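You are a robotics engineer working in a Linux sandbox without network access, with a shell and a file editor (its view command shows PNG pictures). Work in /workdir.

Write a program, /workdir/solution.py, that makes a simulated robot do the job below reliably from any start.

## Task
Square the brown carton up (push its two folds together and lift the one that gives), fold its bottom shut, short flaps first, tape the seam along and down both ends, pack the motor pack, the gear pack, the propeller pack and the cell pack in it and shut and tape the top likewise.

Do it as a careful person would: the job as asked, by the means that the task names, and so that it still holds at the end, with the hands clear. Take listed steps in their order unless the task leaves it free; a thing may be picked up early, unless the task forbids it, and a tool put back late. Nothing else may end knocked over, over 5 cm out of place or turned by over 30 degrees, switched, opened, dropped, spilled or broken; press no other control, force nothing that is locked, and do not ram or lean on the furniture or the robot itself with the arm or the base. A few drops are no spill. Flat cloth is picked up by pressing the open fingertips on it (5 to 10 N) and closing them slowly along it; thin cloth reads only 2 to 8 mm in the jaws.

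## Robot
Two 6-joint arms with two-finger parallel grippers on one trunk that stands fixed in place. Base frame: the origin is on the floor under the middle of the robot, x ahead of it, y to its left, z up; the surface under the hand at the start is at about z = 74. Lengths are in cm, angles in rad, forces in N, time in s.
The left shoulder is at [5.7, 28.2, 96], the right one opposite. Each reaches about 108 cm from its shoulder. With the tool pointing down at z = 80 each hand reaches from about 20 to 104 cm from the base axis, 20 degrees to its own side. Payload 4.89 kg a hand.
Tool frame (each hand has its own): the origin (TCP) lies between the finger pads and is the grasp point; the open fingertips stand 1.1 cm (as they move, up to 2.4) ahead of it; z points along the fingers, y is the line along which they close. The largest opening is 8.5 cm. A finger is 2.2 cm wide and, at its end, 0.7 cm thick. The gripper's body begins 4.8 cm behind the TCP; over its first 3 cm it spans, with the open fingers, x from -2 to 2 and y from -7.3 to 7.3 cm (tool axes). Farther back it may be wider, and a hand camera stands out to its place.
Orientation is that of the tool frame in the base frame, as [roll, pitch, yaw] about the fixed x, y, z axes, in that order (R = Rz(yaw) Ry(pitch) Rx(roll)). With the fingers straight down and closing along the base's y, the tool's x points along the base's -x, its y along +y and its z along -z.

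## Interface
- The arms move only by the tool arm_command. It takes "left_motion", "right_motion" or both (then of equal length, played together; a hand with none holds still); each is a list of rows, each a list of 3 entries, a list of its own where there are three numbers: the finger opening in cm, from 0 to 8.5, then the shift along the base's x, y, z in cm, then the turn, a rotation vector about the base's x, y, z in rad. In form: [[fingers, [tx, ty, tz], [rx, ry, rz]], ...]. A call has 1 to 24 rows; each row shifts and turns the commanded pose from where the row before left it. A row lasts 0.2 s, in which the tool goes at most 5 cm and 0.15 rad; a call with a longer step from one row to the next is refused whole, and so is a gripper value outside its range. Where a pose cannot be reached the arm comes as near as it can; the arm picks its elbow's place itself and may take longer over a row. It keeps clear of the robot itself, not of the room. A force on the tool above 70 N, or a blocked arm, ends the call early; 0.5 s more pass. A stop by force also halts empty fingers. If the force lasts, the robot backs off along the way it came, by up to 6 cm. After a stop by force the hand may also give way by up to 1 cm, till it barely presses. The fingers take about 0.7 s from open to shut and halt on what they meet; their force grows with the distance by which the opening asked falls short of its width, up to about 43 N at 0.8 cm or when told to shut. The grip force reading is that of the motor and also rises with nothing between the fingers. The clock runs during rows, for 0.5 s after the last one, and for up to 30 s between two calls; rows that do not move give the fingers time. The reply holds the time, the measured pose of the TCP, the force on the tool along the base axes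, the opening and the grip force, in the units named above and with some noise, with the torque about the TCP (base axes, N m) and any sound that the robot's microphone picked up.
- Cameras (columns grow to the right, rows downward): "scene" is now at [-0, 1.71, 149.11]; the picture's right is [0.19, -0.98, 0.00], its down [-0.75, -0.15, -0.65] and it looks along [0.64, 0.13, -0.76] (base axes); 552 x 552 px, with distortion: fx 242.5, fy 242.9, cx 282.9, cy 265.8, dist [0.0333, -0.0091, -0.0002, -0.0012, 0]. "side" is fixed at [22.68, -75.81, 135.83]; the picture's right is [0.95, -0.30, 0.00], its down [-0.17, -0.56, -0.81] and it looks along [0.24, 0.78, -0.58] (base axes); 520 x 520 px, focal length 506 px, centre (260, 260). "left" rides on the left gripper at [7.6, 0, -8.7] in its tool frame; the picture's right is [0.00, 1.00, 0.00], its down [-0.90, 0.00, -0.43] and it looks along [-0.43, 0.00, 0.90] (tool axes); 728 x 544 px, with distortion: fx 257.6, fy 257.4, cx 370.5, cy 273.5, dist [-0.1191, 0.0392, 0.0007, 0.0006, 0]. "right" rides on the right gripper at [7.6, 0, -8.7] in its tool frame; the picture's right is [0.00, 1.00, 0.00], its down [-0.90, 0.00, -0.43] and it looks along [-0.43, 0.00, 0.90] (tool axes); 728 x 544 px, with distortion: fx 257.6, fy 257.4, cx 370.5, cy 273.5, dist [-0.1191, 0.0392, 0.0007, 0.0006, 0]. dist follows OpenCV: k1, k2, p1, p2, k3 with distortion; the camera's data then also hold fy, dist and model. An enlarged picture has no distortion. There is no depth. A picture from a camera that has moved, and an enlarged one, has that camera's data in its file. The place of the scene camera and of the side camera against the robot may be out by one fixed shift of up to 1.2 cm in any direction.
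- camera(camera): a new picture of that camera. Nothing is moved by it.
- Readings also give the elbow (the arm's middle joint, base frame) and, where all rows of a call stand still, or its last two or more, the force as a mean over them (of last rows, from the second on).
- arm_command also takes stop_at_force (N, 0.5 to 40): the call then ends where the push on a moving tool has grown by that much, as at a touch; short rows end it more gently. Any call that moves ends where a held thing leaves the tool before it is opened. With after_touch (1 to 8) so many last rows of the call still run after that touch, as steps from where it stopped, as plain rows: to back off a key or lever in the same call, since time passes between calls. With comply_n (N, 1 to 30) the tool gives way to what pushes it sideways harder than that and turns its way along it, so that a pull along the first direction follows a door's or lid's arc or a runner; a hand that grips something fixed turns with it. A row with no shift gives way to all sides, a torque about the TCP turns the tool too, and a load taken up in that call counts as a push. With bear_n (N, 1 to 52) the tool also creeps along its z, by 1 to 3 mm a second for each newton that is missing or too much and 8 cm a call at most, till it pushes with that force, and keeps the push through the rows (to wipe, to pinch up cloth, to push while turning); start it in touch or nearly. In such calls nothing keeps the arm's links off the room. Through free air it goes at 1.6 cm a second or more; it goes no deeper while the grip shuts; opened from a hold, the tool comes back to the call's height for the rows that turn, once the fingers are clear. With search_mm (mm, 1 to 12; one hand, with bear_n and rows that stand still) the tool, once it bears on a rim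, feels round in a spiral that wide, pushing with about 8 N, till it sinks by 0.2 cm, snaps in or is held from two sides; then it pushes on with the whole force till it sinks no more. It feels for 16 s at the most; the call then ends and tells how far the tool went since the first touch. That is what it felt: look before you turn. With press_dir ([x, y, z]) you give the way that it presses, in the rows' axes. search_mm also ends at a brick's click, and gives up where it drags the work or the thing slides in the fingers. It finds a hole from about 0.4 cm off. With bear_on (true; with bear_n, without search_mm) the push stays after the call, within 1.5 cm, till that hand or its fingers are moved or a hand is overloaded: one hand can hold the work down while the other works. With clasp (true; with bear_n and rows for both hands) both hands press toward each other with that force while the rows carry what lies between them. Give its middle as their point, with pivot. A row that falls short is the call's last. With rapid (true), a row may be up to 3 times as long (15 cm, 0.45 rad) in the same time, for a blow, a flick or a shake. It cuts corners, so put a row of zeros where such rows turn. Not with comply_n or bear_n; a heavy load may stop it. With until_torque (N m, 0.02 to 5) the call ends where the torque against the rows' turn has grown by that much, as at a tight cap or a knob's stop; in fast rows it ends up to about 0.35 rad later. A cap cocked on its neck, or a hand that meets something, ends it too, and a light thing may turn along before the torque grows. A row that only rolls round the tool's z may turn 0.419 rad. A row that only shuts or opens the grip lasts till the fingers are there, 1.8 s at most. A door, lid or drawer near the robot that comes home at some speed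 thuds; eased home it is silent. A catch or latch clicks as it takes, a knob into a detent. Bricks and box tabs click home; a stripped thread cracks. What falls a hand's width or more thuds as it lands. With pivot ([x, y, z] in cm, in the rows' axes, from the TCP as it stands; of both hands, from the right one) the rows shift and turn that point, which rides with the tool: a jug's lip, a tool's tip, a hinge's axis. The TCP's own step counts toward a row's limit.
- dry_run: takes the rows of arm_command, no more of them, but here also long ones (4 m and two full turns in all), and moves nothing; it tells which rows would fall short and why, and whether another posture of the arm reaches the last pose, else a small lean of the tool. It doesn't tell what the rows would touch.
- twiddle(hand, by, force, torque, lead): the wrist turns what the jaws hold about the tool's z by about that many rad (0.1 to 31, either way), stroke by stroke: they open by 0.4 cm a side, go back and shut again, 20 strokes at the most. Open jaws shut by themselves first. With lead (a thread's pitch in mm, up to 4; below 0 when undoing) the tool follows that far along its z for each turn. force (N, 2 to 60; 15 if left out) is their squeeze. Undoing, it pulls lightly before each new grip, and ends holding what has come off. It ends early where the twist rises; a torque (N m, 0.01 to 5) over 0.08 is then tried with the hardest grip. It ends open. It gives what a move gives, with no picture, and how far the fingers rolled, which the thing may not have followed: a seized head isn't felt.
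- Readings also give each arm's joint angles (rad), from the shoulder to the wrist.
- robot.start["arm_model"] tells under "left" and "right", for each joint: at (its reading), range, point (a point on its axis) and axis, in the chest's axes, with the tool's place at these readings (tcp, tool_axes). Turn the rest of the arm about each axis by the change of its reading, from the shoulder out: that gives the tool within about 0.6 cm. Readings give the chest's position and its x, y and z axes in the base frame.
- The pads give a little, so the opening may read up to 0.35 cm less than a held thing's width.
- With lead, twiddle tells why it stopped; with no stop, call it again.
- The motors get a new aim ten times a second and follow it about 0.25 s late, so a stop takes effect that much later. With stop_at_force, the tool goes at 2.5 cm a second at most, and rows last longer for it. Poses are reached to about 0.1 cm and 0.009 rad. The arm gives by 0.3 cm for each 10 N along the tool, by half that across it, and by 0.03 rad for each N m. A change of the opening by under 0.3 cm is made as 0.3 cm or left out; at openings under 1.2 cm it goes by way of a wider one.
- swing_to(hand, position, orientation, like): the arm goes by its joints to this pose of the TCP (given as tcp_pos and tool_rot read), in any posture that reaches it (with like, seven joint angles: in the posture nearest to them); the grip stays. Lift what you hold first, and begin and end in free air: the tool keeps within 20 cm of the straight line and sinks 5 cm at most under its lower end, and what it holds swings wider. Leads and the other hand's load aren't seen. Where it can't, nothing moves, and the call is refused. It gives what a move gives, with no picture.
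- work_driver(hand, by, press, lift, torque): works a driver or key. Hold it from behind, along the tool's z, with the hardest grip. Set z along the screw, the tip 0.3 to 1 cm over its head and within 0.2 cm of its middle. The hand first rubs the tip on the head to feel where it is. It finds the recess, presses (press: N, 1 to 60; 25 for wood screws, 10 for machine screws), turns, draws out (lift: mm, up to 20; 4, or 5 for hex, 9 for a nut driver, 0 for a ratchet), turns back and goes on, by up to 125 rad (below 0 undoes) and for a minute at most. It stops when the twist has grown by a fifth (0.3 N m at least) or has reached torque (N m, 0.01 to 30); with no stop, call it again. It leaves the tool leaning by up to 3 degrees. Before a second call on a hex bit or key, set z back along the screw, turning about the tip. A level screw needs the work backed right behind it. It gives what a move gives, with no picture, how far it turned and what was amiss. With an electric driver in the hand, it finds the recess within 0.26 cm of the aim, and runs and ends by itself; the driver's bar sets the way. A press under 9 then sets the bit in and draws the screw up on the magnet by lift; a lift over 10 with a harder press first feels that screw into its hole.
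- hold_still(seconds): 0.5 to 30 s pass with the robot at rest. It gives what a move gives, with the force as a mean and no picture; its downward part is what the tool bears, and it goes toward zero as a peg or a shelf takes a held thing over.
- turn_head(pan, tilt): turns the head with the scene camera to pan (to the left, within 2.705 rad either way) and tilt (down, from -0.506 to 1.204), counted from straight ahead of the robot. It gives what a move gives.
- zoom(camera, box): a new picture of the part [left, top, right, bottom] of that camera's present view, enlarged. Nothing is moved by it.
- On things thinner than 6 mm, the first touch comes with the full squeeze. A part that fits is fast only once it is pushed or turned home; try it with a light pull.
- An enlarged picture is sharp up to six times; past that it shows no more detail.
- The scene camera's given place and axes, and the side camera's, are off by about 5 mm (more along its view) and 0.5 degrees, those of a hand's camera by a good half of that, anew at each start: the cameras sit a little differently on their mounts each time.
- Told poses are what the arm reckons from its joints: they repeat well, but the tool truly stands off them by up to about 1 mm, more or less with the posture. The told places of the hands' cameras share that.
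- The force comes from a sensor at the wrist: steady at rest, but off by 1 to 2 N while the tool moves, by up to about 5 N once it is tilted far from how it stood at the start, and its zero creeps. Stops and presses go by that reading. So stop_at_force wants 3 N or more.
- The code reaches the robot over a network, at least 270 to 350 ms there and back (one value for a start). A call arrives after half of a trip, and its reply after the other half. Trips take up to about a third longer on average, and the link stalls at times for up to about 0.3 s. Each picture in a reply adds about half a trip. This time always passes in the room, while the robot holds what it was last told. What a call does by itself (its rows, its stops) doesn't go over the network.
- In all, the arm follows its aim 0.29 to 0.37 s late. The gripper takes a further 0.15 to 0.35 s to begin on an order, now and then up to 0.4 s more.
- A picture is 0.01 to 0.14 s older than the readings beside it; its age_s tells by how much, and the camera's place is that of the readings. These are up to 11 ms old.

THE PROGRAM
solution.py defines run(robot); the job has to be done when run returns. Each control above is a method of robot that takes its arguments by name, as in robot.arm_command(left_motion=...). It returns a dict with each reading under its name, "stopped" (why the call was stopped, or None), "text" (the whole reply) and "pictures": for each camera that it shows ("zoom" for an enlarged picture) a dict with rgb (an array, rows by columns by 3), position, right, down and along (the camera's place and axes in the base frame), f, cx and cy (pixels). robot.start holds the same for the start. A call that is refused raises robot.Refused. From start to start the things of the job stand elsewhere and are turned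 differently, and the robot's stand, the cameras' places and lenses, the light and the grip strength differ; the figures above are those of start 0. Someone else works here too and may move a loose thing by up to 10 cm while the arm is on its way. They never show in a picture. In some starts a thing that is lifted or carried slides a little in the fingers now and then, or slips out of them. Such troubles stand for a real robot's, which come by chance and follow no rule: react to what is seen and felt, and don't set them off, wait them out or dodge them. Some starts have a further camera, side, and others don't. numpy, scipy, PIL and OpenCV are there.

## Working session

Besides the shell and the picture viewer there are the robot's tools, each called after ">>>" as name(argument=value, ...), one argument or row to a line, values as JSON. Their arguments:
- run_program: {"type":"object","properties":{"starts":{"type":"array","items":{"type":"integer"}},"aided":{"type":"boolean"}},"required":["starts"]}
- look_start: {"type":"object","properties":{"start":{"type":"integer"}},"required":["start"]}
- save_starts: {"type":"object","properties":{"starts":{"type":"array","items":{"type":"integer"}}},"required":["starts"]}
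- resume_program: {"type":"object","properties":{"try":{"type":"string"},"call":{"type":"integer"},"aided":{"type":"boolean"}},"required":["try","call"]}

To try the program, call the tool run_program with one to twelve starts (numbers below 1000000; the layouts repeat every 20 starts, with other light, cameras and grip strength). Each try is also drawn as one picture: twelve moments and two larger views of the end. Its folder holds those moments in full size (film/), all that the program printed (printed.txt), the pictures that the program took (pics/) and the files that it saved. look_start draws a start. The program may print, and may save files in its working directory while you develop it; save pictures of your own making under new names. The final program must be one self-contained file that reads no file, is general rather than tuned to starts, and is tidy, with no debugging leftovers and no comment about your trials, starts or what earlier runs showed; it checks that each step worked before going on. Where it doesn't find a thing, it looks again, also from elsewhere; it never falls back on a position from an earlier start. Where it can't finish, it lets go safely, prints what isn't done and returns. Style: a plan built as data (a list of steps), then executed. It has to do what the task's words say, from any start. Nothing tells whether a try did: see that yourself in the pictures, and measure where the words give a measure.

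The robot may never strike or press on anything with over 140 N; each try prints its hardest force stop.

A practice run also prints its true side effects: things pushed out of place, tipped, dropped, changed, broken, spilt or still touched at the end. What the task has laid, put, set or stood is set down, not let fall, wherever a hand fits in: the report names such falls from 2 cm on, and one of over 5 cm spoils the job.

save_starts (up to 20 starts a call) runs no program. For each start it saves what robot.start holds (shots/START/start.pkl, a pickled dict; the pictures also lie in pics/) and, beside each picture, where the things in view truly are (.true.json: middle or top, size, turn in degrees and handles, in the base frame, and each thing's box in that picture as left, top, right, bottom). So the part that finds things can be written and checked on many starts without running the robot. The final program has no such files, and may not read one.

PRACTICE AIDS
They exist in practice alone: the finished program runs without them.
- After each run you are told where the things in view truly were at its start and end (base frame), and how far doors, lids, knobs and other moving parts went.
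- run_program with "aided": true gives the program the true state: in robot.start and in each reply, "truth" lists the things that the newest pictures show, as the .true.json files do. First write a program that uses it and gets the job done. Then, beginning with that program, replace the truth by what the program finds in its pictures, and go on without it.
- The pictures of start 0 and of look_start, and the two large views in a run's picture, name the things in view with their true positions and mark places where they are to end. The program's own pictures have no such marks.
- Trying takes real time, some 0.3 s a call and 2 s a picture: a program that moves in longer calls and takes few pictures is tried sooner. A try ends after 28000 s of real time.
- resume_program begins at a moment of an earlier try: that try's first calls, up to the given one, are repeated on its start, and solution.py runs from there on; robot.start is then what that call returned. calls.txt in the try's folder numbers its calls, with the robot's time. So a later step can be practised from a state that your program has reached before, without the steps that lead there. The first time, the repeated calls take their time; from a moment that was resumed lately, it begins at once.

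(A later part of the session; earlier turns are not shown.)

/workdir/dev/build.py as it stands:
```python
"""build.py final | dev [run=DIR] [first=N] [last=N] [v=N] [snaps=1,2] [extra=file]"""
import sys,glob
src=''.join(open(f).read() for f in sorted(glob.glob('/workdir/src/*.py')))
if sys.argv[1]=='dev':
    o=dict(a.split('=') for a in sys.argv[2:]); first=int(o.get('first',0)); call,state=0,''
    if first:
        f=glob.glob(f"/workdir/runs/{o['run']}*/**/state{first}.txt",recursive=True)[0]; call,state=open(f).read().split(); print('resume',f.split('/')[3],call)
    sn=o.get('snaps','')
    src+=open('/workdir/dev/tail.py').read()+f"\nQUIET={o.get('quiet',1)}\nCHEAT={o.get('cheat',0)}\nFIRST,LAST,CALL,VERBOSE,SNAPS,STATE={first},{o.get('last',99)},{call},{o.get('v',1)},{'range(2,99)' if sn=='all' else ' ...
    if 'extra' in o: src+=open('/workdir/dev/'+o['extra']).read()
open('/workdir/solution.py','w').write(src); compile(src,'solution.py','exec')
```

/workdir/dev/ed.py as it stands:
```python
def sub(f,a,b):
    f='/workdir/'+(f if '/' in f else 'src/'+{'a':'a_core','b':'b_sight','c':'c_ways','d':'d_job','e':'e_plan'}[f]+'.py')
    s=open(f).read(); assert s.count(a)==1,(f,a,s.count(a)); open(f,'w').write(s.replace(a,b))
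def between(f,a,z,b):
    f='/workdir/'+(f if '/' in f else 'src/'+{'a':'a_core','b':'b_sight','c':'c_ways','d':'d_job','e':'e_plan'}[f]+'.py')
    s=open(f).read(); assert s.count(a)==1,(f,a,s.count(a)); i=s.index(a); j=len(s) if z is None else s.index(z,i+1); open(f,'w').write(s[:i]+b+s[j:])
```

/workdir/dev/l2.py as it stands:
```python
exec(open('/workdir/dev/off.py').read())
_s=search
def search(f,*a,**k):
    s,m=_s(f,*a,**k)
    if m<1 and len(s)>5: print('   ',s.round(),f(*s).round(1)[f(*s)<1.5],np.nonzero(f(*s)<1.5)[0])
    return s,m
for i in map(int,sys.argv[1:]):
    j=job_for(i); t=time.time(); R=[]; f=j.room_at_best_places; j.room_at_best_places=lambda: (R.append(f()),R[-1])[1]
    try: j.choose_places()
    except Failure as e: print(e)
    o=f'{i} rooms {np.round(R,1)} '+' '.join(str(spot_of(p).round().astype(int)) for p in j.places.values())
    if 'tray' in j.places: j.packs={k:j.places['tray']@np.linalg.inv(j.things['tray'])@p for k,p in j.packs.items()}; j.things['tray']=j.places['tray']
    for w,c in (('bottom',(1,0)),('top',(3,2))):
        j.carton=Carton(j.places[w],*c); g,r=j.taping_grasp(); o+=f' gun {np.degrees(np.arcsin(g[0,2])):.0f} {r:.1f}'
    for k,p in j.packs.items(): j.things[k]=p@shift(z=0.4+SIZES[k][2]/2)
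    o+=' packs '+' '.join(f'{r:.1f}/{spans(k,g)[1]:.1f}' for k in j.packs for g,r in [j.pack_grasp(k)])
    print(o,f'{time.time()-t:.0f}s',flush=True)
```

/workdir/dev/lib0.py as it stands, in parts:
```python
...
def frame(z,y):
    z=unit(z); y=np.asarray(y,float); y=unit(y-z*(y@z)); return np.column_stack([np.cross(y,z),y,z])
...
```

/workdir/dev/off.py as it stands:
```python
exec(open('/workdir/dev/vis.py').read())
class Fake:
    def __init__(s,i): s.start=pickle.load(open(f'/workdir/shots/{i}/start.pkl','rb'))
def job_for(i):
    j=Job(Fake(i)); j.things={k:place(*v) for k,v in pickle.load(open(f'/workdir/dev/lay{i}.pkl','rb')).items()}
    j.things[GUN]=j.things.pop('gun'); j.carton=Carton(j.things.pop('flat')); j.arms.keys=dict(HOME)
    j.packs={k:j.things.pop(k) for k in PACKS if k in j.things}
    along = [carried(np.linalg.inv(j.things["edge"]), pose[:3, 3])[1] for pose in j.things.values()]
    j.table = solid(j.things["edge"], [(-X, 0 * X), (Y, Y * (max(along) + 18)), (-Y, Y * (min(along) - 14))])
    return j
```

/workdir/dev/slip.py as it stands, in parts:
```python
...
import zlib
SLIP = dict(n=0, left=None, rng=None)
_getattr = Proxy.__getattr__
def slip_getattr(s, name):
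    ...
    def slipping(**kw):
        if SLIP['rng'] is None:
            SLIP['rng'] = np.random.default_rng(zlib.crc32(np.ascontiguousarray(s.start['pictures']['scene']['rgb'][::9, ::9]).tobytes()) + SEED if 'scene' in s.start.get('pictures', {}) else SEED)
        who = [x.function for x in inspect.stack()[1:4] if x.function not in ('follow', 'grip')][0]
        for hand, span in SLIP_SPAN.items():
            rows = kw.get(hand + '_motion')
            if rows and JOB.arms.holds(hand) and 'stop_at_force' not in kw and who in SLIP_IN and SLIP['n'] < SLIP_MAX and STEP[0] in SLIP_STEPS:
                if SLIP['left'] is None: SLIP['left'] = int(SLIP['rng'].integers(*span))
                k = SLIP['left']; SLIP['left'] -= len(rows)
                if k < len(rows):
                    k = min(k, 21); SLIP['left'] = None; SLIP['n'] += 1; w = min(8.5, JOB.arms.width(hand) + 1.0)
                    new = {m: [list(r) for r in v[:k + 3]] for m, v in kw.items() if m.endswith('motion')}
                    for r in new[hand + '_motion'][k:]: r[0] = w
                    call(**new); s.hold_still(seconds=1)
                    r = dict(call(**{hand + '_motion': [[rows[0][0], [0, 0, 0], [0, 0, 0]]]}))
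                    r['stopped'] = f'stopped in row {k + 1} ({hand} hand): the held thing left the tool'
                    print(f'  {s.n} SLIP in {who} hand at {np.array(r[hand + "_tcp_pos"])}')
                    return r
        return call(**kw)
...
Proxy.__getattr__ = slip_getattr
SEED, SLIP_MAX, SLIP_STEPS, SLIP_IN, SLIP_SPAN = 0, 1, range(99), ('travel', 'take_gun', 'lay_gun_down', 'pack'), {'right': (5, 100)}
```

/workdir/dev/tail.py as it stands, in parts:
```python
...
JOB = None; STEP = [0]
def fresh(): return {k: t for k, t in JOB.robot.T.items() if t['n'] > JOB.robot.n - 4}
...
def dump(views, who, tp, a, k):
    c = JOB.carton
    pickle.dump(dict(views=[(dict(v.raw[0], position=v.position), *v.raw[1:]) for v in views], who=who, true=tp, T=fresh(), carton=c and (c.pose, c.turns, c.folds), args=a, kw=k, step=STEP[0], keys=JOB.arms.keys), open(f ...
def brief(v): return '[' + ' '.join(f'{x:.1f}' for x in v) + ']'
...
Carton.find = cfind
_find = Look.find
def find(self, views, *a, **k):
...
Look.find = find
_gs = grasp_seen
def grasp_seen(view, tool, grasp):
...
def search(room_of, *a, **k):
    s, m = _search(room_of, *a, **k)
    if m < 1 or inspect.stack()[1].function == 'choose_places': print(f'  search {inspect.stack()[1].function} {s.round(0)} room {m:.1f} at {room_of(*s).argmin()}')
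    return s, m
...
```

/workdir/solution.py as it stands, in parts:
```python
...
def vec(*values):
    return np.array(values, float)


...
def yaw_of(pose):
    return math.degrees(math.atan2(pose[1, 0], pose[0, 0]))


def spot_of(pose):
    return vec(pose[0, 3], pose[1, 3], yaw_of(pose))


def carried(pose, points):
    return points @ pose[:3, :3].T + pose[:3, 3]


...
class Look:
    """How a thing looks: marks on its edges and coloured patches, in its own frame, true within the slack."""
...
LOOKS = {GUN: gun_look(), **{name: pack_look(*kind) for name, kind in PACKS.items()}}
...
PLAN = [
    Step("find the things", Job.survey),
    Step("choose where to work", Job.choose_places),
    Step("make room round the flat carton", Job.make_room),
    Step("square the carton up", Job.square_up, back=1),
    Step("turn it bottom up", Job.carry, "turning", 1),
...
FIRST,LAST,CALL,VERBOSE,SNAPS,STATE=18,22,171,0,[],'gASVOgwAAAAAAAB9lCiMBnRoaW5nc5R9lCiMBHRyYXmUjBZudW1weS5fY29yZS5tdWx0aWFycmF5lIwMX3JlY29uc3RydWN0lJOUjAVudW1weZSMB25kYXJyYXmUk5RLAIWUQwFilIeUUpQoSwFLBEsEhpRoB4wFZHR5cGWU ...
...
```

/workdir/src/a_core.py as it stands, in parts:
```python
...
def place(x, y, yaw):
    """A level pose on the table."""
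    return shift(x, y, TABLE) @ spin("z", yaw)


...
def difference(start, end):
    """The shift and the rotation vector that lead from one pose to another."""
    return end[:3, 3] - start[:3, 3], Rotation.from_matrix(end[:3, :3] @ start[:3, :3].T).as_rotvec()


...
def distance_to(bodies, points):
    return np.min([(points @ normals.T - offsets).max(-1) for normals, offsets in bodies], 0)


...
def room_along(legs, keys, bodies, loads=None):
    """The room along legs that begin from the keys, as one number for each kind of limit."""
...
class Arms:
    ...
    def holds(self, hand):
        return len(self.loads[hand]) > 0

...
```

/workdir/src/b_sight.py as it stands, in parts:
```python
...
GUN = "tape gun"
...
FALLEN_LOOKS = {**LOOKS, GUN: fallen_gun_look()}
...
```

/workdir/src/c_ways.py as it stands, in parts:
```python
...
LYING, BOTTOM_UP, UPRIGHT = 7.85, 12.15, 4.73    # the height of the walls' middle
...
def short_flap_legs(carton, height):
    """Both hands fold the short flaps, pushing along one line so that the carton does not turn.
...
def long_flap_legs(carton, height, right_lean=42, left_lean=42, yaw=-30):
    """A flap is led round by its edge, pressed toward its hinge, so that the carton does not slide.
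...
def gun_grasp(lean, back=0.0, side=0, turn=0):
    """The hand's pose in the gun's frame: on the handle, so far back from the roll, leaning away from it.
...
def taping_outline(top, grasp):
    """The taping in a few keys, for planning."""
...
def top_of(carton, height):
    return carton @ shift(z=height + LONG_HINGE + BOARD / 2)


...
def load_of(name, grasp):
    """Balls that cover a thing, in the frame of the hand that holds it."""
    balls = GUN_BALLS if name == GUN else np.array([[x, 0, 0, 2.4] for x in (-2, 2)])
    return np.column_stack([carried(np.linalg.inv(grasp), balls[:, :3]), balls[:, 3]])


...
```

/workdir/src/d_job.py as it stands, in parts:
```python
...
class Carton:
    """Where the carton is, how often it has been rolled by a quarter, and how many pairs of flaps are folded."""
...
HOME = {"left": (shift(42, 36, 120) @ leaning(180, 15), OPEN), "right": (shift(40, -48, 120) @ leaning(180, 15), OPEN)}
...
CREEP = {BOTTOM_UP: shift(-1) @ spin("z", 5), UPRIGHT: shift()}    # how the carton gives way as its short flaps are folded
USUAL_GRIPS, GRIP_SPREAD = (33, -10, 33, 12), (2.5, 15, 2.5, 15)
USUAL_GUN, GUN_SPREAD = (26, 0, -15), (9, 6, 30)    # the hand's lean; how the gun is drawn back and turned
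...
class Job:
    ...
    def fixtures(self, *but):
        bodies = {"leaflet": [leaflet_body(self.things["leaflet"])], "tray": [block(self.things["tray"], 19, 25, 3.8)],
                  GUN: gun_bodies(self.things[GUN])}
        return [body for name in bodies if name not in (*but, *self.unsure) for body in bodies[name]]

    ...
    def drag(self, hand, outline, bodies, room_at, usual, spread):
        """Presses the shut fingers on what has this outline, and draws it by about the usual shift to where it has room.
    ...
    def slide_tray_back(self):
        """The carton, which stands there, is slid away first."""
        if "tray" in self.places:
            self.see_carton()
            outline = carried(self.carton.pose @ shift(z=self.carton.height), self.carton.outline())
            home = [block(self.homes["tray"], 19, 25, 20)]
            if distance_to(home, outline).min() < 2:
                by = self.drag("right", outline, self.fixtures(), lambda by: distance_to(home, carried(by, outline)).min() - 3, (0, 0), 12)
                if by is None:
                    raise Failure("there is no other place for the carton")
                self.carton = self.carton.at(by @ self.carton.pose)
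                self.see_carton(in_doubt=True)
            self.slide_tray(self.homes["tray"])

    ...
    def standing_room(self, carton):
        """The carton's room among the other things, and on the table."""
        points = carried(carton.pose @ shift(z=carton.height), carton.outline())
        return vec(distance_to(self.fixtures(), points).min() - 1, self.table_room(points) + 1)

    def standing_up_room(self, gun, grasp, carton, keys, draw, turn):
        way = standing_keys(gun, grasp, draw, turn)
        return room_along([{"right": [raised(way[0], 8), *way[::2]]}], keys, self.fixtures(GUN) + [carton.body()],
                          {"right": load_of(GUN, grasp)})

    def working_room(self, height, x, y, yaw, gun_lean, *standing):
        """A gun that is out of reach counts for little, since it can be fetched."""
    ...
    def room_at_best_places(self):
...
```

```bash
cd /workdir; cat > /tmp/e.py <<'E'
exec(open('/workdir/dev/ed.py').read())
between('d','    def working_room','    def carrying_room','''    def working_room(self, height, x, y, yaw, gun_lean):
        pose, grasp = place(x, y, yaw), gun_grasp(gun_lean)
        crept = pose @ CREEP[height]
        bodies, holding = self.fixtures(GUN), {"right": load_of(GUN, grasp)}
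        legs = [*short_flap_legs(pose, height).values(), *long_flap_legs(crept, height).values()]
        return np.concatenate([self.standing_room(Carton(pose, 1)) - 2, room_along(legs, HOME, bodies),
                               room_along(taping_outline(top_of(crept, height), grasp), HOME, bodies, holding)])

''')
between('d','    def room_at_best_places','    def choose_places','''    def room_at_best_places(self):
        """The gun needs no room where it lies if it has to be fetched from there anyway."""
        def gun_room(carton, lean, *standing):
            return self.standing_up_room(self.things[GUN], gun_grasp(lean), carton, HOME, *standing)

        def room_of(x, y, yaw, lean, *standing):
            room = self.working_room(height, x, y, yaw, lean)
            return np.append(room, gun_room(Carton(place(x, y, yaw), 1, 2), lean, *standing)) if in_reach else room

        rooms, in_reach = [], search(lambda *settings: gun_room(self.carton, *settings), USUAL_GUN, GUN_SPREAD, 5, 24)[1] > 0
        for name, height, yaw in (("bottom", BOTTOM_UP, 52), ("top", UPRIGHT, 57)):
            settings, room = search(room_of, (49, -19, yaw, *USUAL_GUN), (8, 11, 15, *GUN_SPREAD), 10)
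            self.places[name] = place(*settings[:3])
            rooms.append(room)
        settings, room = search(self.turning_room, (*settings[:2], 92, *USUAL_GRIPS * 2), (9, 9, 15, *GRIP_SPREAD * 2), 12, 60)
        self.places["turning"] = place(*settings[:3])
        return min(room, *rooms)

''')
E
python3 /tmp/e.py; export OMP_NUM_THREADS=1; python3 dev/l2.py 0 1 2 3 4 5 6 7 8 9 > /tmp/a.txt 2>&1 & python3 dev/l2.py 10 11 12 13 14 15 16 17 18 19 > /tmp/b.txt 2>&1; wait; cat /tmp/a.txt /tmp/b.txt | sed 's/ packs.*//'
```

```text
0 rooms [1.2] [ 45 -13  57] [ 41 -15  69] [ 51 -22  93] gun 8 1.4 gun 8 1.4
1 rooms [2.2] [ 51 -18  52] [ 50 -18  58] [ 55 -14 102] gun 19 2.2 gun 21 2.2
    [ 47.  -4.  46.  23.   3. -14.] [-5.5 -5.   1.5] [ 0  1 16]
    [ 53. -10.  49.  28.   2. -15.] [-5.5 -5.  -2.4] [ 0  1 17]
    [ 71. -17.  90.  34. -13.  33.   1.  32.  -7.  33.   3.] [ 1.2 -0.8  1.2  0.8  0.9] [ 2  3 15 18 25]
2 rooms [-5.5  1.4] [50  3 37] [49  3 45] [ 67 -10  89] [  74   23 -167] gun 42 -20.2 gun 42 -20.2
3 rooms [2.2] [ 53 -21  48] [ 54 -19  54] [ 60 -15  98] gun 26 2.2 gun 25 2.2
4 rooms [2.2] [ 51 -18  53] [ 51 -16  59] [ 53 -13 100] gun 27 2.2 gun 29 2.2
5 rooms [2.2] [ 51 -23  49] [ 51 -22  56] [ 55 -22  95] gun 21 2.2 gun 25 2.2
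6 rooms [1.3] [ 55 -26  48] [ 57 -30  51] [ 60 -32  86] gun 33 2.2 gun 28 2.2
    [ 41. -21.  62.  21.  -2. -11.] [0.8] [17]
    [ 47. -29.  89.  33. -13.  33.  19.  33. -10.  31.  16.] [ 1.5 -0.7] [12 22]
7 rooms [-0.7] [ 44 -19  57] [ 41 -21  62] [ 47 -29  89] gun 16 2.2 gun 20 1.9
8 rooms [2.2] [ 52 -20  50] [ 52 -22  54] [ 55 -23  92] gun 27 2.2 gun 27 2.2
9 rooms [2.2] [ 51 -23  50] [ 50 -23  54] [ 54 -23  94] gun 26 2.2 gun 26 2.2
10 rooms [2.2] [ 54 -21  47] [ 55 -20  54] [ 58 -20  97] gun 31 2.2 gun 29 2.2
11 rooms [2.] [ 48 -18  60] [ 48 -24  58] [ 49 -27  88] gun 26 2.2 gun 29 2.2
12 rooms [1.7] [ 51 -26  49] [ 52 -29  47] [ 54 -26  91] gun 25 2.2 gun 27 2.2
13 rooms [2.4] [ 49 -20  54] [ 48 -22  57] [ 54 -22  95] gun 14 2.2 gun 15 1.9
14 rooms [2.2] [ 51 -27  48] [ 52 -28  51] [ 61 -28  97] gun 22 2.2 gun 22 2.2
15 rooms [2.2] [ 52 -24  48] [ 53 -26  49] [ 56 -25  93] gun 27 2.2 gun 26 2.2
16 rooms [1.9] [ 52 -16  53] [ 53 -18  56] [ 57 -12 112] gun 28 2.2 gun 26 2.2
17 rooms [2.2] [ 50 -21  52] [ 50 -21  59] [ 53 -22  89] gun 24 2.2 gun 27 2.2
18 rooms [1.7] [ 45 -19  58] [ 43 -22  60] [ 47 -29  90] gun 25 2.2 gun 30 2.2
19 rooms [2.2] [ 51 -18  50] [ 50 -16  63] [ 55 -15 104] gun 16 2.2 gun 17 2.2
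```

```bash
cd /workdir; cat > /tmp/e.py <<'E'
exec(open('/workdir/dev/ed.py').read())
between('dev/tail.py','_find = Look.find','_gs = grasp_seen','''def thing_error(name, pose):
    t = fresh().get('blue tape gun' if name == GUN else name)
    if not t: return ''
    c = carried(pose, vec(9.45, 1.7, 2.9) * (name == GUN)); m = 360 if name == GUN else 180
    return f" err {brief(c - t['centre'])} {(yaw_of(pose) - t['yaw'] + m / 2) % m - m / 2:.0f} tilt {np.degrees(np.arccos(min(1, pose[2, 2]))):.0f}/{t.get('tilt', 0)}"
_find = Look.find
def find(self, views, *a, **k):
    pose, fit = _find(self, views, *a, **k); fr = inspect.stack()[1]; who = fr.function
    if who == '<genexpr>': return pose, fit
    name = next((k for L in (LOOKS, FALLEN_LOOKS) for k, l in L.items() if l is self), "") or fr.frame.f_locals.get("name", "")
    o = f'  {JOB.robot.n} {who} {name} {brief(spot_of(pose))} fit {fit:.2f}' + thing_error(name, pose)
    if who == 'calibrate': o = f'  calibrate {(np.linalg.inv(a[0]) @ pose)[:3, 3]} {fit:.2f}'
    elif who not in ('survey', 'search_for', 'ready_pack'): dump(views, who + ' ' + name, None, a, k)
    if who not in ('survey', 'ready_pack') or VERBOSE > 1 or fit < 0.25: print(o)
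    return pose, fit
Look.find = find
_ff = Look.find_fallen
def find_fallen(self, views, *a):
    pose, fit = _ff(self, views, *a); name = next(k for k, l in FALLEN_LOOKS.items() if l is self)
    print(f'  {JOB.robot.n} fallen {name} views {len(views)} reach {a[1]} {brief(pose[:3, 3])} up {brief(pose[2, :3])} fit {fit:.2f}' + thing_error(name, pose)); dump(views, 'fallen ' + name, None, a, {})
    return pose, fit
Look.find_fallen = find_fallen
''')
sub('dev/tail.py',"if m < 1 or inspect.stack()[1].function == 'choose_places':","if m < 0.3 and inspect.stack()[1].function not in ('best_rest',) or inspect.stack()[1].function in ('room_at_best_places', 'drag'):")
sub('dev/slip.py',"('travel', 'take_gun', 'lay_gun_down', 'pack')","('travel', 'take_gun', 'lay_gun_down', 'pack', 'move_gun')")
E
python3 /tmp/e.py; cat dev/sum.py; python3 dev/build.py dev v=1; python3 - <<'E'
import re
exec(open('/workdir/solution.py').read())
print([(i,s.what[:22]) for i,s in enumerate(PLAN)])
E
```

```text
"""sum.py RUNPREFIX... : one line per run + failures"""
import sys,glob,re
for a in sys.argv[1:]:
  lo,_,hi=a.partition('-')
  for n in range(int(lo),int(hi or lo)+1):
    for f in sorted(glob.glob(f'/workdir/runs/{n:03d}*/**/printed.txt',recursive=True)):
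        L=open(f).read().splitlines(); step=''; out=[]
        for l in L:
            if l.startswith('#'): step=l.split()[0]+l[l.index(' @'):]
            if l.startswith('Could not'): out.append(f'   {step} {l.split(": ",1)[1][:110]}')
            if 'Error' in l or 'File "' in l: out.append('   '+l[:150])
        print(f.split('/')[3], 'DONE' if 'Done.' in L else 'NOT', [l for l in L if l.startswith('END')]); print('\n'.join(out[:9])) if out else 0
[(0, 'find the things'), (1, 'choose where to work'), (2, 'slide the tray aside i'), (3, 'make room round the fl'), (4, 'square the carton up'), (5, 'turn it bottom up'), (6, 'set it down to work on'), (7, 'have the tape gun at h'), (8, "fold the bottom's shor"), (9, "fold the bottom's long"), (10, 'have the tape gun at h'), (11, "see where the bottom's"), (12, 'take the tape gun for '), (13, 'tape the bottom'), (14, 'put the tape gun back '), (15, "check the bottom's tap"), (16, 'take the carton to whe'), (17, 'lay it on its side'), (18, 'stand it upright'), (19, 'set it down to pack'), (20, 'have the motor pack at'), (21, 'pack the motor pack'), (22, 'have the gear pack at '), (23, 'pack the gear pack'), (24, 'have the propeller pac'), (25, 'pack the propeller pac'), (26, 'have the cell pack at '), (27, 'pack the cell pack'), (28, 'have the tape gun at h'), (29, "fold the top's short f"), (30, "fold the top's long fl"), (31, 'have the tape gun at h'), (32, "see where the top's se"), (33, 'take the tape gun for '), (34, 'tape the top'), (35, 'put the tape gun back '), (36, "check the top's tape"), (37, 'slide the tray back if'), (38, 'take the hands clear')]
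```

>>> run_program(
  starts=[22,27],
  aided=true,
)

```text
start 22: the program ran to its end; ended at 1107 s after 479 calls; force stops 0; side effects: kit tray was pushed out of place; picture: runs/069_start22/film.png
truly, at the start (base frame, cm): brown carton middle [75.4, -16.2, 74.2], turned -12.0 degrees; motor pack middle [63.2, 15.7, 75.9], turned -77.0 degrees; brown carton inside top [74.5, -20.1, 81.8], turned -12.0 degrees; gear pack middle [54.5, 13.6, 75.7], turned -77.0 degrees; propeller pack middle [66.0, 4.0, 75.6], turned -77.0 degrees; cell pack middle [57.2, 2.0, 76.0], turned -77.0 degrees; brown carton left bottom flap middle [70.7, -23.4, 74.8], turned to 0.0 degrees (shut 90.0, open 0.0); packing tray middle [60.2, 8.8, 74.7], turned -167.0 degrees; brown carton front bottom flap middle [73.6, -24.4, 74.2], turned to 0.0 degrees (shut 90.0, open 0.0); brown carton left wall middle [72.4, -15.6, 74.8], turned to 2.0 degrees (shut 90.0, open 0.0); brown carton back bottom flap middle [88.3, -27.6, 75.1], turned to 0.0 degrees (shut 90.0, open 0.0); brown carton left top flap middle [74.1, -7.8, 74.8], turned to 0.0 degrees (shut 90.0, open 0.0); brown carton front top flap middle [77.1, -8.0, 74.2], turned to 0.0 degrees (shut 90.0, open 0.0); brown carton back wall middle [90.0, -19.4, 75.1], turned to 178.0 degrees (shut 90.0, open 0.0); brown carton back top flap middle [91.8, -11.2, 75.1], turned to 0.0 degrees (shut 90.0, open 0.0)
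truly, at the end (base frame, cm): brown carton middle [54.4, -2.3, 78.7], turned -133.0 degrees; motor pack middle [51.6, 5.7, 76.2], turned -133.0 degrees; brown carton inside top [48.8, 2.9, 74.8], turned -133.0 degrees; gear pack middle [45.2, -0.9, 76.0], turned -132.0 degrees; propeller pack middle [51.4, 5.7, 78.9], turned -132.0 degrees; cell pack middle [45.2, -0.9, 78.9], turned -132.0 degrees
truly, parts that move: brown carton left bottom flap turns from 90 (shut) to 0 (open) degrees: 0 at the start, 0 to 90 on the way, 89.7 at the end; brown carton front bottom flap turns from 90 (shut) to 0 (open) degrees: 0 at the start, 0 to 90.3 on the way, 90 at the end; brown carton left wall turns from 90 (shut) to 0 (open) degrees: 2 at the start, 2 to 135 on the way, 87.6 at the end; brown carton back bottom flap turns from 90 (shut) to 0 (open) degrees: 0 at the start, -13 to 90.3 on the way, 90 at the end; brown carton left top flap turns from 90 (shut) to 0 (open) degrees: 0 at the start, 0 to 95.8 on the way, 89.9 at the end; brown carton front top flap turns from 90 (shut) to 0 (open) degrees: 0 at the start, -15.4 to 90.3 on the way, 90.2 at the end; brown carton back wall turns from 90 (shut) to 0 (open) degrees: 178 at the start, 45 to 178 on the way, 92.4 at the end; brown carton back top flap turns from 90 (shut) to 0 (open) degrees: 0 at the start, 0 to 90.3 on the way, 90.3 at the end
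[-0.3 0.1 -0.4] fit 0.31 err [0.1 0.2 1.3] bbf=90 btf=90 bw=92 fbf=90 ftf=90 lbf=90 ltf=90 lw=88 rtf=90 rw=88
  search drag [-12.   2. 180.  24.] room -4.0 at 7
  459 snap F[ 0.09 -7.87  4.7 ] dyaw -1.3 rtf=90
Could not slide the tray back if it was moved: there is no other place for the carton.
#37 slide the tray back if it was moved @462 1082s
  464 carton 3,4 moved [-0.1 0.0 0.2] fit 0.31 err [-0.3 0.4 1.5] rtf=90
  search drag [-11.   2. 193.  13.] room -3.6 at 7
  465 snap F[ 0.15 -7.92  4.7 ] dyaw -1.5 
Could not slide the tray back if it was moved: there is no other place for the carton.
#37 slide the tray back if it was moved @468 1088s
  470 carton 3,4 moved [0.2 0.1 -0.4] fit 0.31 err [-0.1 0.5 1.0] 
  search drag [-11.   2. 170.  16.] room -3.6 at 7
  471 snap F[ 0.   -7.98  4.7 ] dyaw -1.0 
Could not slide the tray back if it was moved: there is no other place for the carton.
#38 take the hands clear @477 1098s
Not done: slide the tray back if it was moved.
END @479 1107s

start 27: the program ran to its end; ended at 841 s after 355 calls; force stops 0; side effects: none; picture: runs/069_start27/film.png
truly, at the start (base frame, cm): brown carton middle [40.5, -20.0, 74.2], turned -90.0 degrees; motor pack middle [50.3, 18.6, 75.9], turned -54.0 degrees; brown carton inside top [36.5, -20.0, 81.8], turned -90.0 degrees; gear pack middle [43.0, 13.4, 75.7], turned -54.0 degrees; propeller pack middle [57.4, 8.9, 75.6], turned -54.0 degrees; cell pack middle [50.0, 3.6, 76.0], turned -54.0 degrees; brown carton back top flap middle [48.9, -35.0, 75.1], turned to 0.0 degrees (shut 90.0, open 0.0); brown carton back wall middle [40.5, -35.0, 75.1], turned to 178.0 degrees (shut 90.0, open 0.0); packing tray middle [50.2, 11.1, 74.7], turned -144.0 degrees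; carton leaflet middle [70.5, -27.5, 87.3], turned -90.0 degrees; brown carton back bottom flap middle [32.1, -35.0, 75.1], turned to 0.0 degrees (shut 90.0, open 0.0); brown carton front top flap middle [48.9, -20.0, 74.2], turned to 0.0 degrees (shut 90.0, open 0.0); brown carton left top flap middle [48.5, -17.0, 74.8], turned to 0.0 degrees (shut 90.0, open 0.0); blue tape gun middle [45.6, -59.4, 76.9], turned 0.0 degrees; brown carton left wall middle [40.5, -17.0, 74.8], turned to 2.0 degrees (shut 90.0, open 0.0); brown carton front bottom flap middle [32.1, -20.0, 74.2], turned to 0.0 degrees (shut 90.0, open 0.0)
truly, at the end (base frame, cm): brown carton middle [51.0, -25.3, 78.7], turned -119.0 degrees; motor pack middle [46.2, -17.8, 76.2], turned -118.0 degrees; brown carton inside top [44.3, -21.5, 74.8], turned -119.0 degrees; gear pack middle [41.9, -26.1, 76.0], turned -119.0 degrees; propeller pack middle [46.3, -17.7, 78.9], turned -119.0 degrees; cell pack middle [41.8, -26.1, 78.9], turned -120.0 degrees; brown carton right top flap middle [40.6, -27.7, 82.9], turned to 89.9 degrees (shut 90.0, open 0.0); brown carton right wall middle [38.9, -31.1, 78.7], turned to 87.6 degrees (shut 90.0, open 0.0); brown carton front top flap middle [47.7, -23.4, 83.3], turned to 90.2 degrees (shut 90.0, open 0.0)
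truly, parts that move: brown carton back top flap turns from 90 (shut) to 0 (open) degrees: 0 at the start, 0 to 90.2 on the way, 90.2 at the end; brown carton back wall turns from 90 (shut) to 0 (open) degrees: 178 at the start, 45 to 178 on the way, 92.4 at the end; brown carton back bottom flap turns from 90 (shut) to 0 (open) degrees: 0 at the start, -12.7 to 90.3 on the way, 90 at the end; brown carton front top flap turns from 90 (shut) to 0 (open) degrees: 0 at the start, -15.6 to 90.3 on the way, 90.2 at the end; brown carton left top flap turns from 90 (shut) to 0 (open) degrees: 0 at the start, 0 to 91.1 on the way, 89.9 at the end; brown carton left wall turns from 90 (shut) to 0 (open) degrees: 2 at the start, 2 to 135 on the way, 87.6 at the end; brown carton front bottom flap turns from 90 (shut) to 0 (open) degrees: 0 at the start, 0 to 90.3 on the way, 90 at the end; brown carton left bottom flap turns from 90 (shut) to 0 (open) degrees: 0 at the start, 0 to 90 on the way, 89.7 at the end
@333 759s
  335 grasp slide -0.1 turn 0.5 fit 0.65 err [0.0 -0.0 -0.0]
  337 770s set_down:tape gun r8 l[1.4 0.7 1.3] R[-0.1 -0.5 -2.4]w2.21 STOP row 4 (right hand): the force on the tool changed
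  340 see_thing tape gun [34.9 -62.8 4.9] fit 0.26 err [-0.9 -0.4 0.0] 3 tilt 0/0
  342 fallen tape gun views 1 reach 14 [35.9 -62.3 73.9] up [0.0 0.0 1.0] fit 0.50 err [0.1 -0.2 0.1] 1 tilt 1/0
  349 fallen tape gun views 2 reach 4 [35.6 -62.1 74.0] up [-0.0 -0.0 1.0] fit 0.33 err [-0.2 -0.0 0.0] 1 tilt 0/0
  349 search_for tape gun [35.6 -62.2 3.6] fit 0.35 err [-0.2 0.0 0.0] 2 tilt 0/0
#36 check the top's tape @349 811s
  352 carton 3,4 moved [-0.1 -0.1 0.3] fit 0.40 err [-0.1 -0.2 -0.5] bbf=90 btf=90 bw=92 fbf=90 ftf=90 lbf=90 ltf=90 lw=88 rtf=90 rw=88
  354 carton 3,4 moved [-0.3 0.0 0.3] fit 0.51 err [-0.3 -0.1 -0.5] bbf=90 btf=90 bw=92 fbf=90 ftf=90 lbf=90 ltf=90 lw=88 rtf=90 rw=88
#37 slide the tray back if it was moved @354 834s
#38 take the hands clear @354 834s
Done.
END @355 841s
```

```bash
cd /workdir; grep -v "carton [0-9N]" runs/069_start22/printed.txt | cut -c1-170 | head -120 | grep -v "heard\|^#.*\(fold\|turn\|set it\|see where\|lay it\|stand it\|take the carton\)"
```

```text
#0 find the things @0 0s
  calibrate [-0.52  0.2   0.32] 0.78
  calibrate [-0.16 -0.2   0.36] 0.67
#1 choose where to work @6 8s
  search room_at_best_places [44. 12. 45.] room -16.2 at 0
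  search room_at_best_places [ 46.  -4.  45.  26.   1. -14.] room -5.3 at 0
  search room_at_best_places [ 52. -10.  48.  27.   3.  -7.] room -5.1 at 0
  search room_at_best_places [ 70. -18.  91.  33. -13.  33.   4.  32.  -6.  33.   6.] room -0.6 at 3
  search room_at_best_places [44. 12. 45.] room -16.2 at 0
  search room_at_best_places [ 49.   3.  40.  27.  -1. -11.] room 2.0 at 1
  search room_at_best_places [ 48.   3.  47.  27.  -0. -17.] room 2.3 at 1
  search room_at_best_places [ 66. -10.  88.  33. -14.  33.  11.  33. -10.  33.   9.] room 2.4 at 18
#2 slide the tray aside if it is in the way @6 8s
  search drag [ 14.  14. 180.   4.] room 2.4 at 7
  9 43s drag:1528 r12 L[-0.0 0.1 1.0]w0.00 r[-0.5 1.0 -0.3] STOP row 12 (left hand): the force on the tool changed
  16 slide_tray tray [73.8 23.0 19.2] fit 0.51
#3 make room round the flat carton @16 57s
  search room_to_square [12. 32. -0. 28.  0.] room -17.4 at 13
  search make_room [ 74. -14.  83.  15.  33.  -7.  34.  12.] room -0.2 at 20
#4 square the carton up @27 85s
  44 127s square_up:raise r5 L[1.3 -1.1 0.5]w6.00 R[-1.6 0.5 1.1]w7.56 STOP row 5 (right hand): the held thing left the tool;
#7 have the tape gun at hand for the bottom @69 192s
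  search taping_grasp [44. 12. 45.] room -16.2 at 0
  search standing_way [11. 45.] room -16.9 at 0
  72 see_thing tape gun [109.4 -46.9 39.3] fit 0.52 err [-0.2 -0.1 0.0] 0 tilt 0/0
  80 230s set_down:tape gun r13 l[0.9 0.3 0.8] R[-2.0 -1.1 -2.8]w2.32 STOP row 10 (right hand): the force on the tool change
  83 see_thing tape gun [77.9 -28.9 90.5] fit 0.58 err [-0.0 -0.1 0.0] 1 tilt 0/0
#10 have the tape gun at hand while holding the bottom @107 293s
#12 take the tape gun for the bottom @111 299s
  113 see_thing tape gun [78.0 -29.5 90.3] fit 0.42 err [0.1 -0.6 0.0] 0 tilt 0/0
  118 grasp slide 0.7 turn 0.3 fit 0.62 err [-0.1 0.0 0.1]
#13 tape the bottom @120 321s
  123 grasp slide 0.1 turn 4.5 fit 0.55 err [-0.1 0.0 0.3]
  144 360s hold_flaps:1868 r7 L[0.4 -0.0 0.8]w6.08 r[-0.7 1.1 -2.1] STOP row 3 (left hand): the held thing left the tool; 
  167 400s tape:1893 r5 L[0.7 0.1 -0.2]w6.04 r[-1.5 0.1 -3.0] STOP row 3 (left hand): the held thing left the tool; 
#14 put the tape gun back after the bottom @168 401s
  search standing_way [11. 45.] room -19.4 at 0
  170 grasp slide 0.0 turn 0.8 fit 0.56 err [-0.1 0.0 0.2]
  172 415s set_down:tape gun r8 l[0.6 -0.0 0.5] R[-1.8 -0.8 -2.7]w2.20 STOP row 5 (right hand): the force on the tool changed
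  175 see_thing tape gun [78.0 -30.5 89.5] fit 0.38 err [0.2 -0.9 0.0] -1 tilt 0/0
  178 see_thing tape gun [78.0 -29.4 90.7] fit 0.52 err [-0.1 0.1 0.0] 1 tilt 0/0
  186 455s set_down:tape gun r13 l[0.6 0.4 0.5] R[-3.1 -2.4 -0.4]w2.32 STOP row 10 (right hand): the force on the tool change
  189 see_thing tape gun [109.1 -47.0 38.8] fit 0.51 err [-0.2 -0.1 0.0] -0 tilt 0/0
#15 check the bottom's tape @189 458s
#20 have the motor pack at hand @238 582s
#21 pack the motor pack @241 593s
  244 see_thing motor pack [76.6 30.3 109.2] fit 0.55 err [0.2 0.1 0.0] 0 tilt 0/0
  255 629s set_down:motor pack r24 L[0.2 0.1 0.4]w4.76 r[-1.8 -1.2 0.5] STOP row 20 (left hand): the force on the tool changed
  258 see_thing motor pack [51.5 5.9 46.6] fit 0.50 err [-0.0 -0.0 0.0] -0 tilt 0/0
#22 have the gear pack at hand @258 633s
#23 pack the gear pack @260 639s
  262 see_thing gear pack [67.8 27.4 109.2] fit 0.54 err [-0.1 0.1 0.0] 0 tilt 0/0
  273 672s set_down:gear pack r24 L[0.2 0.3 0.2]w5.12 r[-1.9 -1.2 0.5] STOP row 20 (left hand): the force on the tool changed
  276 see_thing gear pack [45.1 -0.3 47.7] fit 0.50 err [-0.0 0.3 0.1] -0 tilt 0/0
#24 have the propeller pack at hand @276 676s
#25 pack the propeller pack @279 685s
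  282 see_thing propeller pack [80.5 19.0 -70.3] fit 0.55 err [0.1 0.1 0.0] 1 tilt 0/0
  293 719s set_down:propeller pack r24 L[-0.1 0.2 0.5]w5.45 r[-1.8 -1.3 0.6] STOP row 14 (left hand): the force on the tool changed
  296 see_thing propeller pack [51.3 5.8 -132.5] fit 0.46 err [0.0 -0.1 -0.0] -1 tilt 0/0
#26 have the cell pack at hand @296 723s
#27 pack the cell pack @298 729s
  300 see_thing cell pack [71.6 16.0 -70.3] fit 0.51 err [-0.2 0.1 0.0] 1 tilt 0/0
  311 760s set_down:cell pack r24 L[-0.1 0.6 -0.9]w5.20 r[-2.1 -1.5 0.9] STOP row 15 (left hand): the force on the tool changed
  314 see_thing cell pack [45.0 -0.4 -132.7] fit 0.53 err [-0.1 0.2 0.0] -1 tilt 0/0
#28 have the tape gun at hand for the top @314 764s
  search taping_grasp [44. 12. 45.] room -17.2 at 0
  search standing_way [11. 45.] room -17.9 at 0
  318 see_thing tape gun [109.1 -47.0 38.8] fit 0.51 err [-0.2 -0.2 0.0] -0 tilt 0/0
  326 805s set_down:tape gun r13 l[-0.2 0.2 0.3] R[-1.5 -0.8 -0.6]w2.32 STOP row 10 (right hand): the force on the tool change
  329 see_thing tape gun [77.9 -28.9 91.2] fit 0.58 err [-0.0 -0.2 0.0] 0 tilt 0/0
#31 have the tape gun at hand while holding the top @357 873s
#33 take the tape gun for the top @361 879s
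  363 see_thing tape gun [77.9 -29.4 90.5] fit 0.42 err [0.1 -0.7 0.0] -0 tilt 0/0
  368 grasp slide 0.7 turn 0.6 fit 0.65 err [-0.0 0.1 0.0]
#34 tape the top @370 900s
  373 grasp slide 0.1 turn 3.0 fit 0.62 err [-0.1 0.0 0.1]
  394 940s hold_flaps:1868 r7 L[1.1 0.7 1.1]w6.04 r[-0.3 0.2 -2.7] STOP row 3 (left hand): the held thing left the tool; 
```

View /workdir/runs/069_start22/film.png

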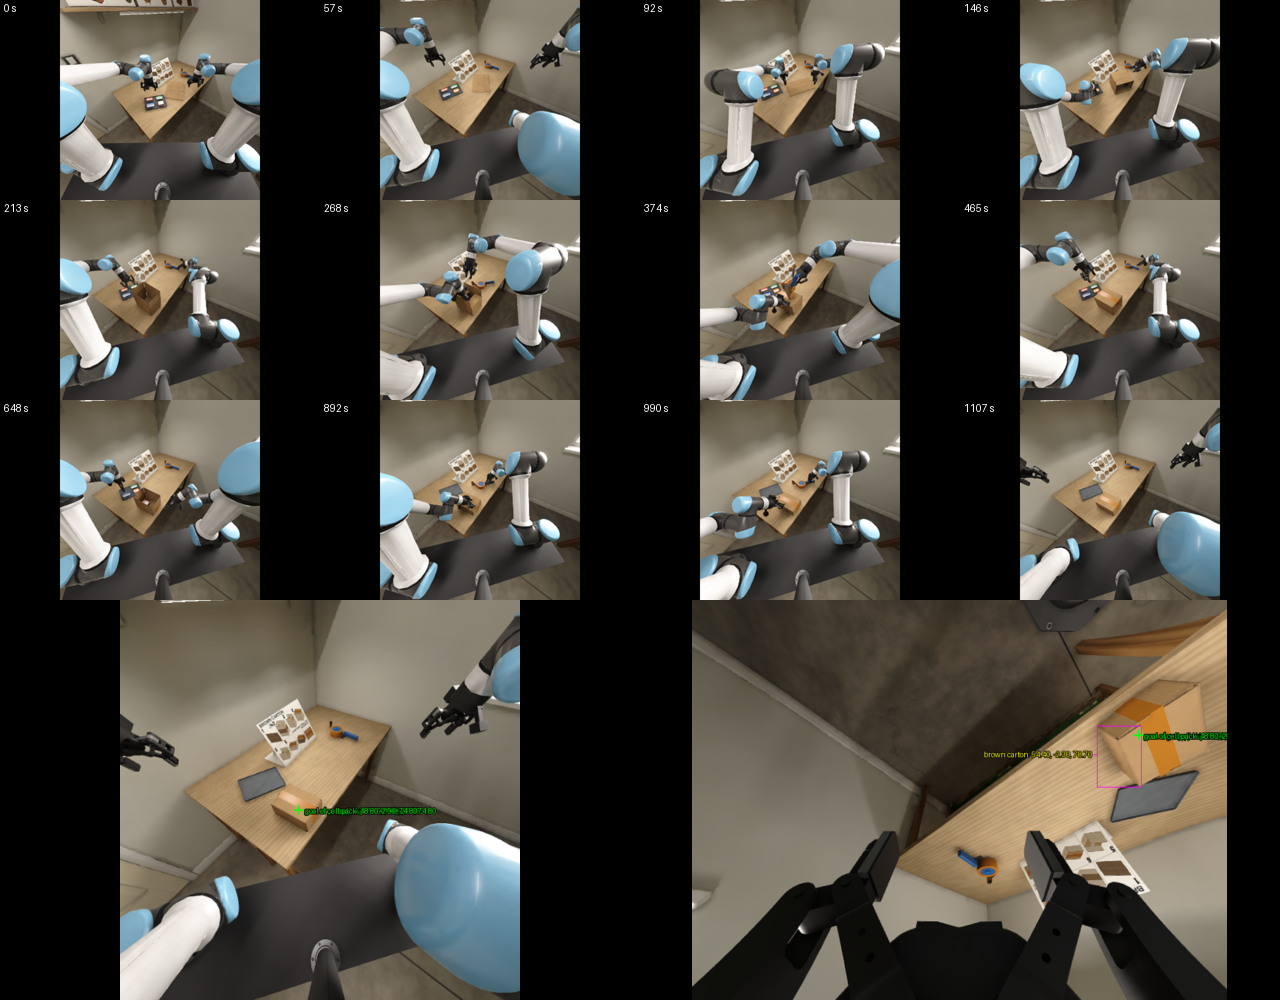

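```bash
cd /workdir; cat > /tmp/e.py <<'E'
exec(open('/workdir/dev/ed.py').read())
sub('d','''                by = self.drag("right", outline, self.fixtures(), lambda by: distance_to(home, carried(by, outline)).min() - 3, (0, 0), 12)
''','''                by = self.drag("right", outline, self.fixtures(), lambda by: distance_to(home, carried(by, outline)).min() - 3,
                               difference(self.carton.pose, self.places["turning"])[0][:2], 12)
''')
between('dev/slip.py',"        for hand, span in SLIP_SPAN","                k = SLIP['left']","""        for stage, (hand, steps, span) in enumerate(STAGES):
            rows = kw.get(hand + '_motion')
            if rows and JOB.arms.holds(hand) and 'stop_at_force' not in kw and who in SLIP_IN and stage not in SLIP['done'] and STEP[0] in steps:
                if SLIP['left'] is None: SLIP['left'] = int(SLIP['rng'].integers(*span))
""")
sub('dev/slip.py',"SLIP['n'] += 1;","SLIP['done'].append(stage);")
sub('dev/slip.py',"dict(n=0,","dict(done=[],")
between('dev/slip.py',"SEED, SLIP_MAX",None,"""SEED, SLIP_IN = 0, ('travel', 'take_gun', 'lay_gun_down', 'pack', 'move_gun')
STAGES = [('right', (12, 13, 14), (8, 85)), ('left', (21, 23), (2, 45)), ('left', (25, 27), (2, 45)), ('right', (33, 34, 35), (8, 85))]
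""")
E
python3 /tmp/e.py; cp -r src backup/src_070; python3 dev/build.py dev v=1 extra=slip.py
```

```text
(no output)
```

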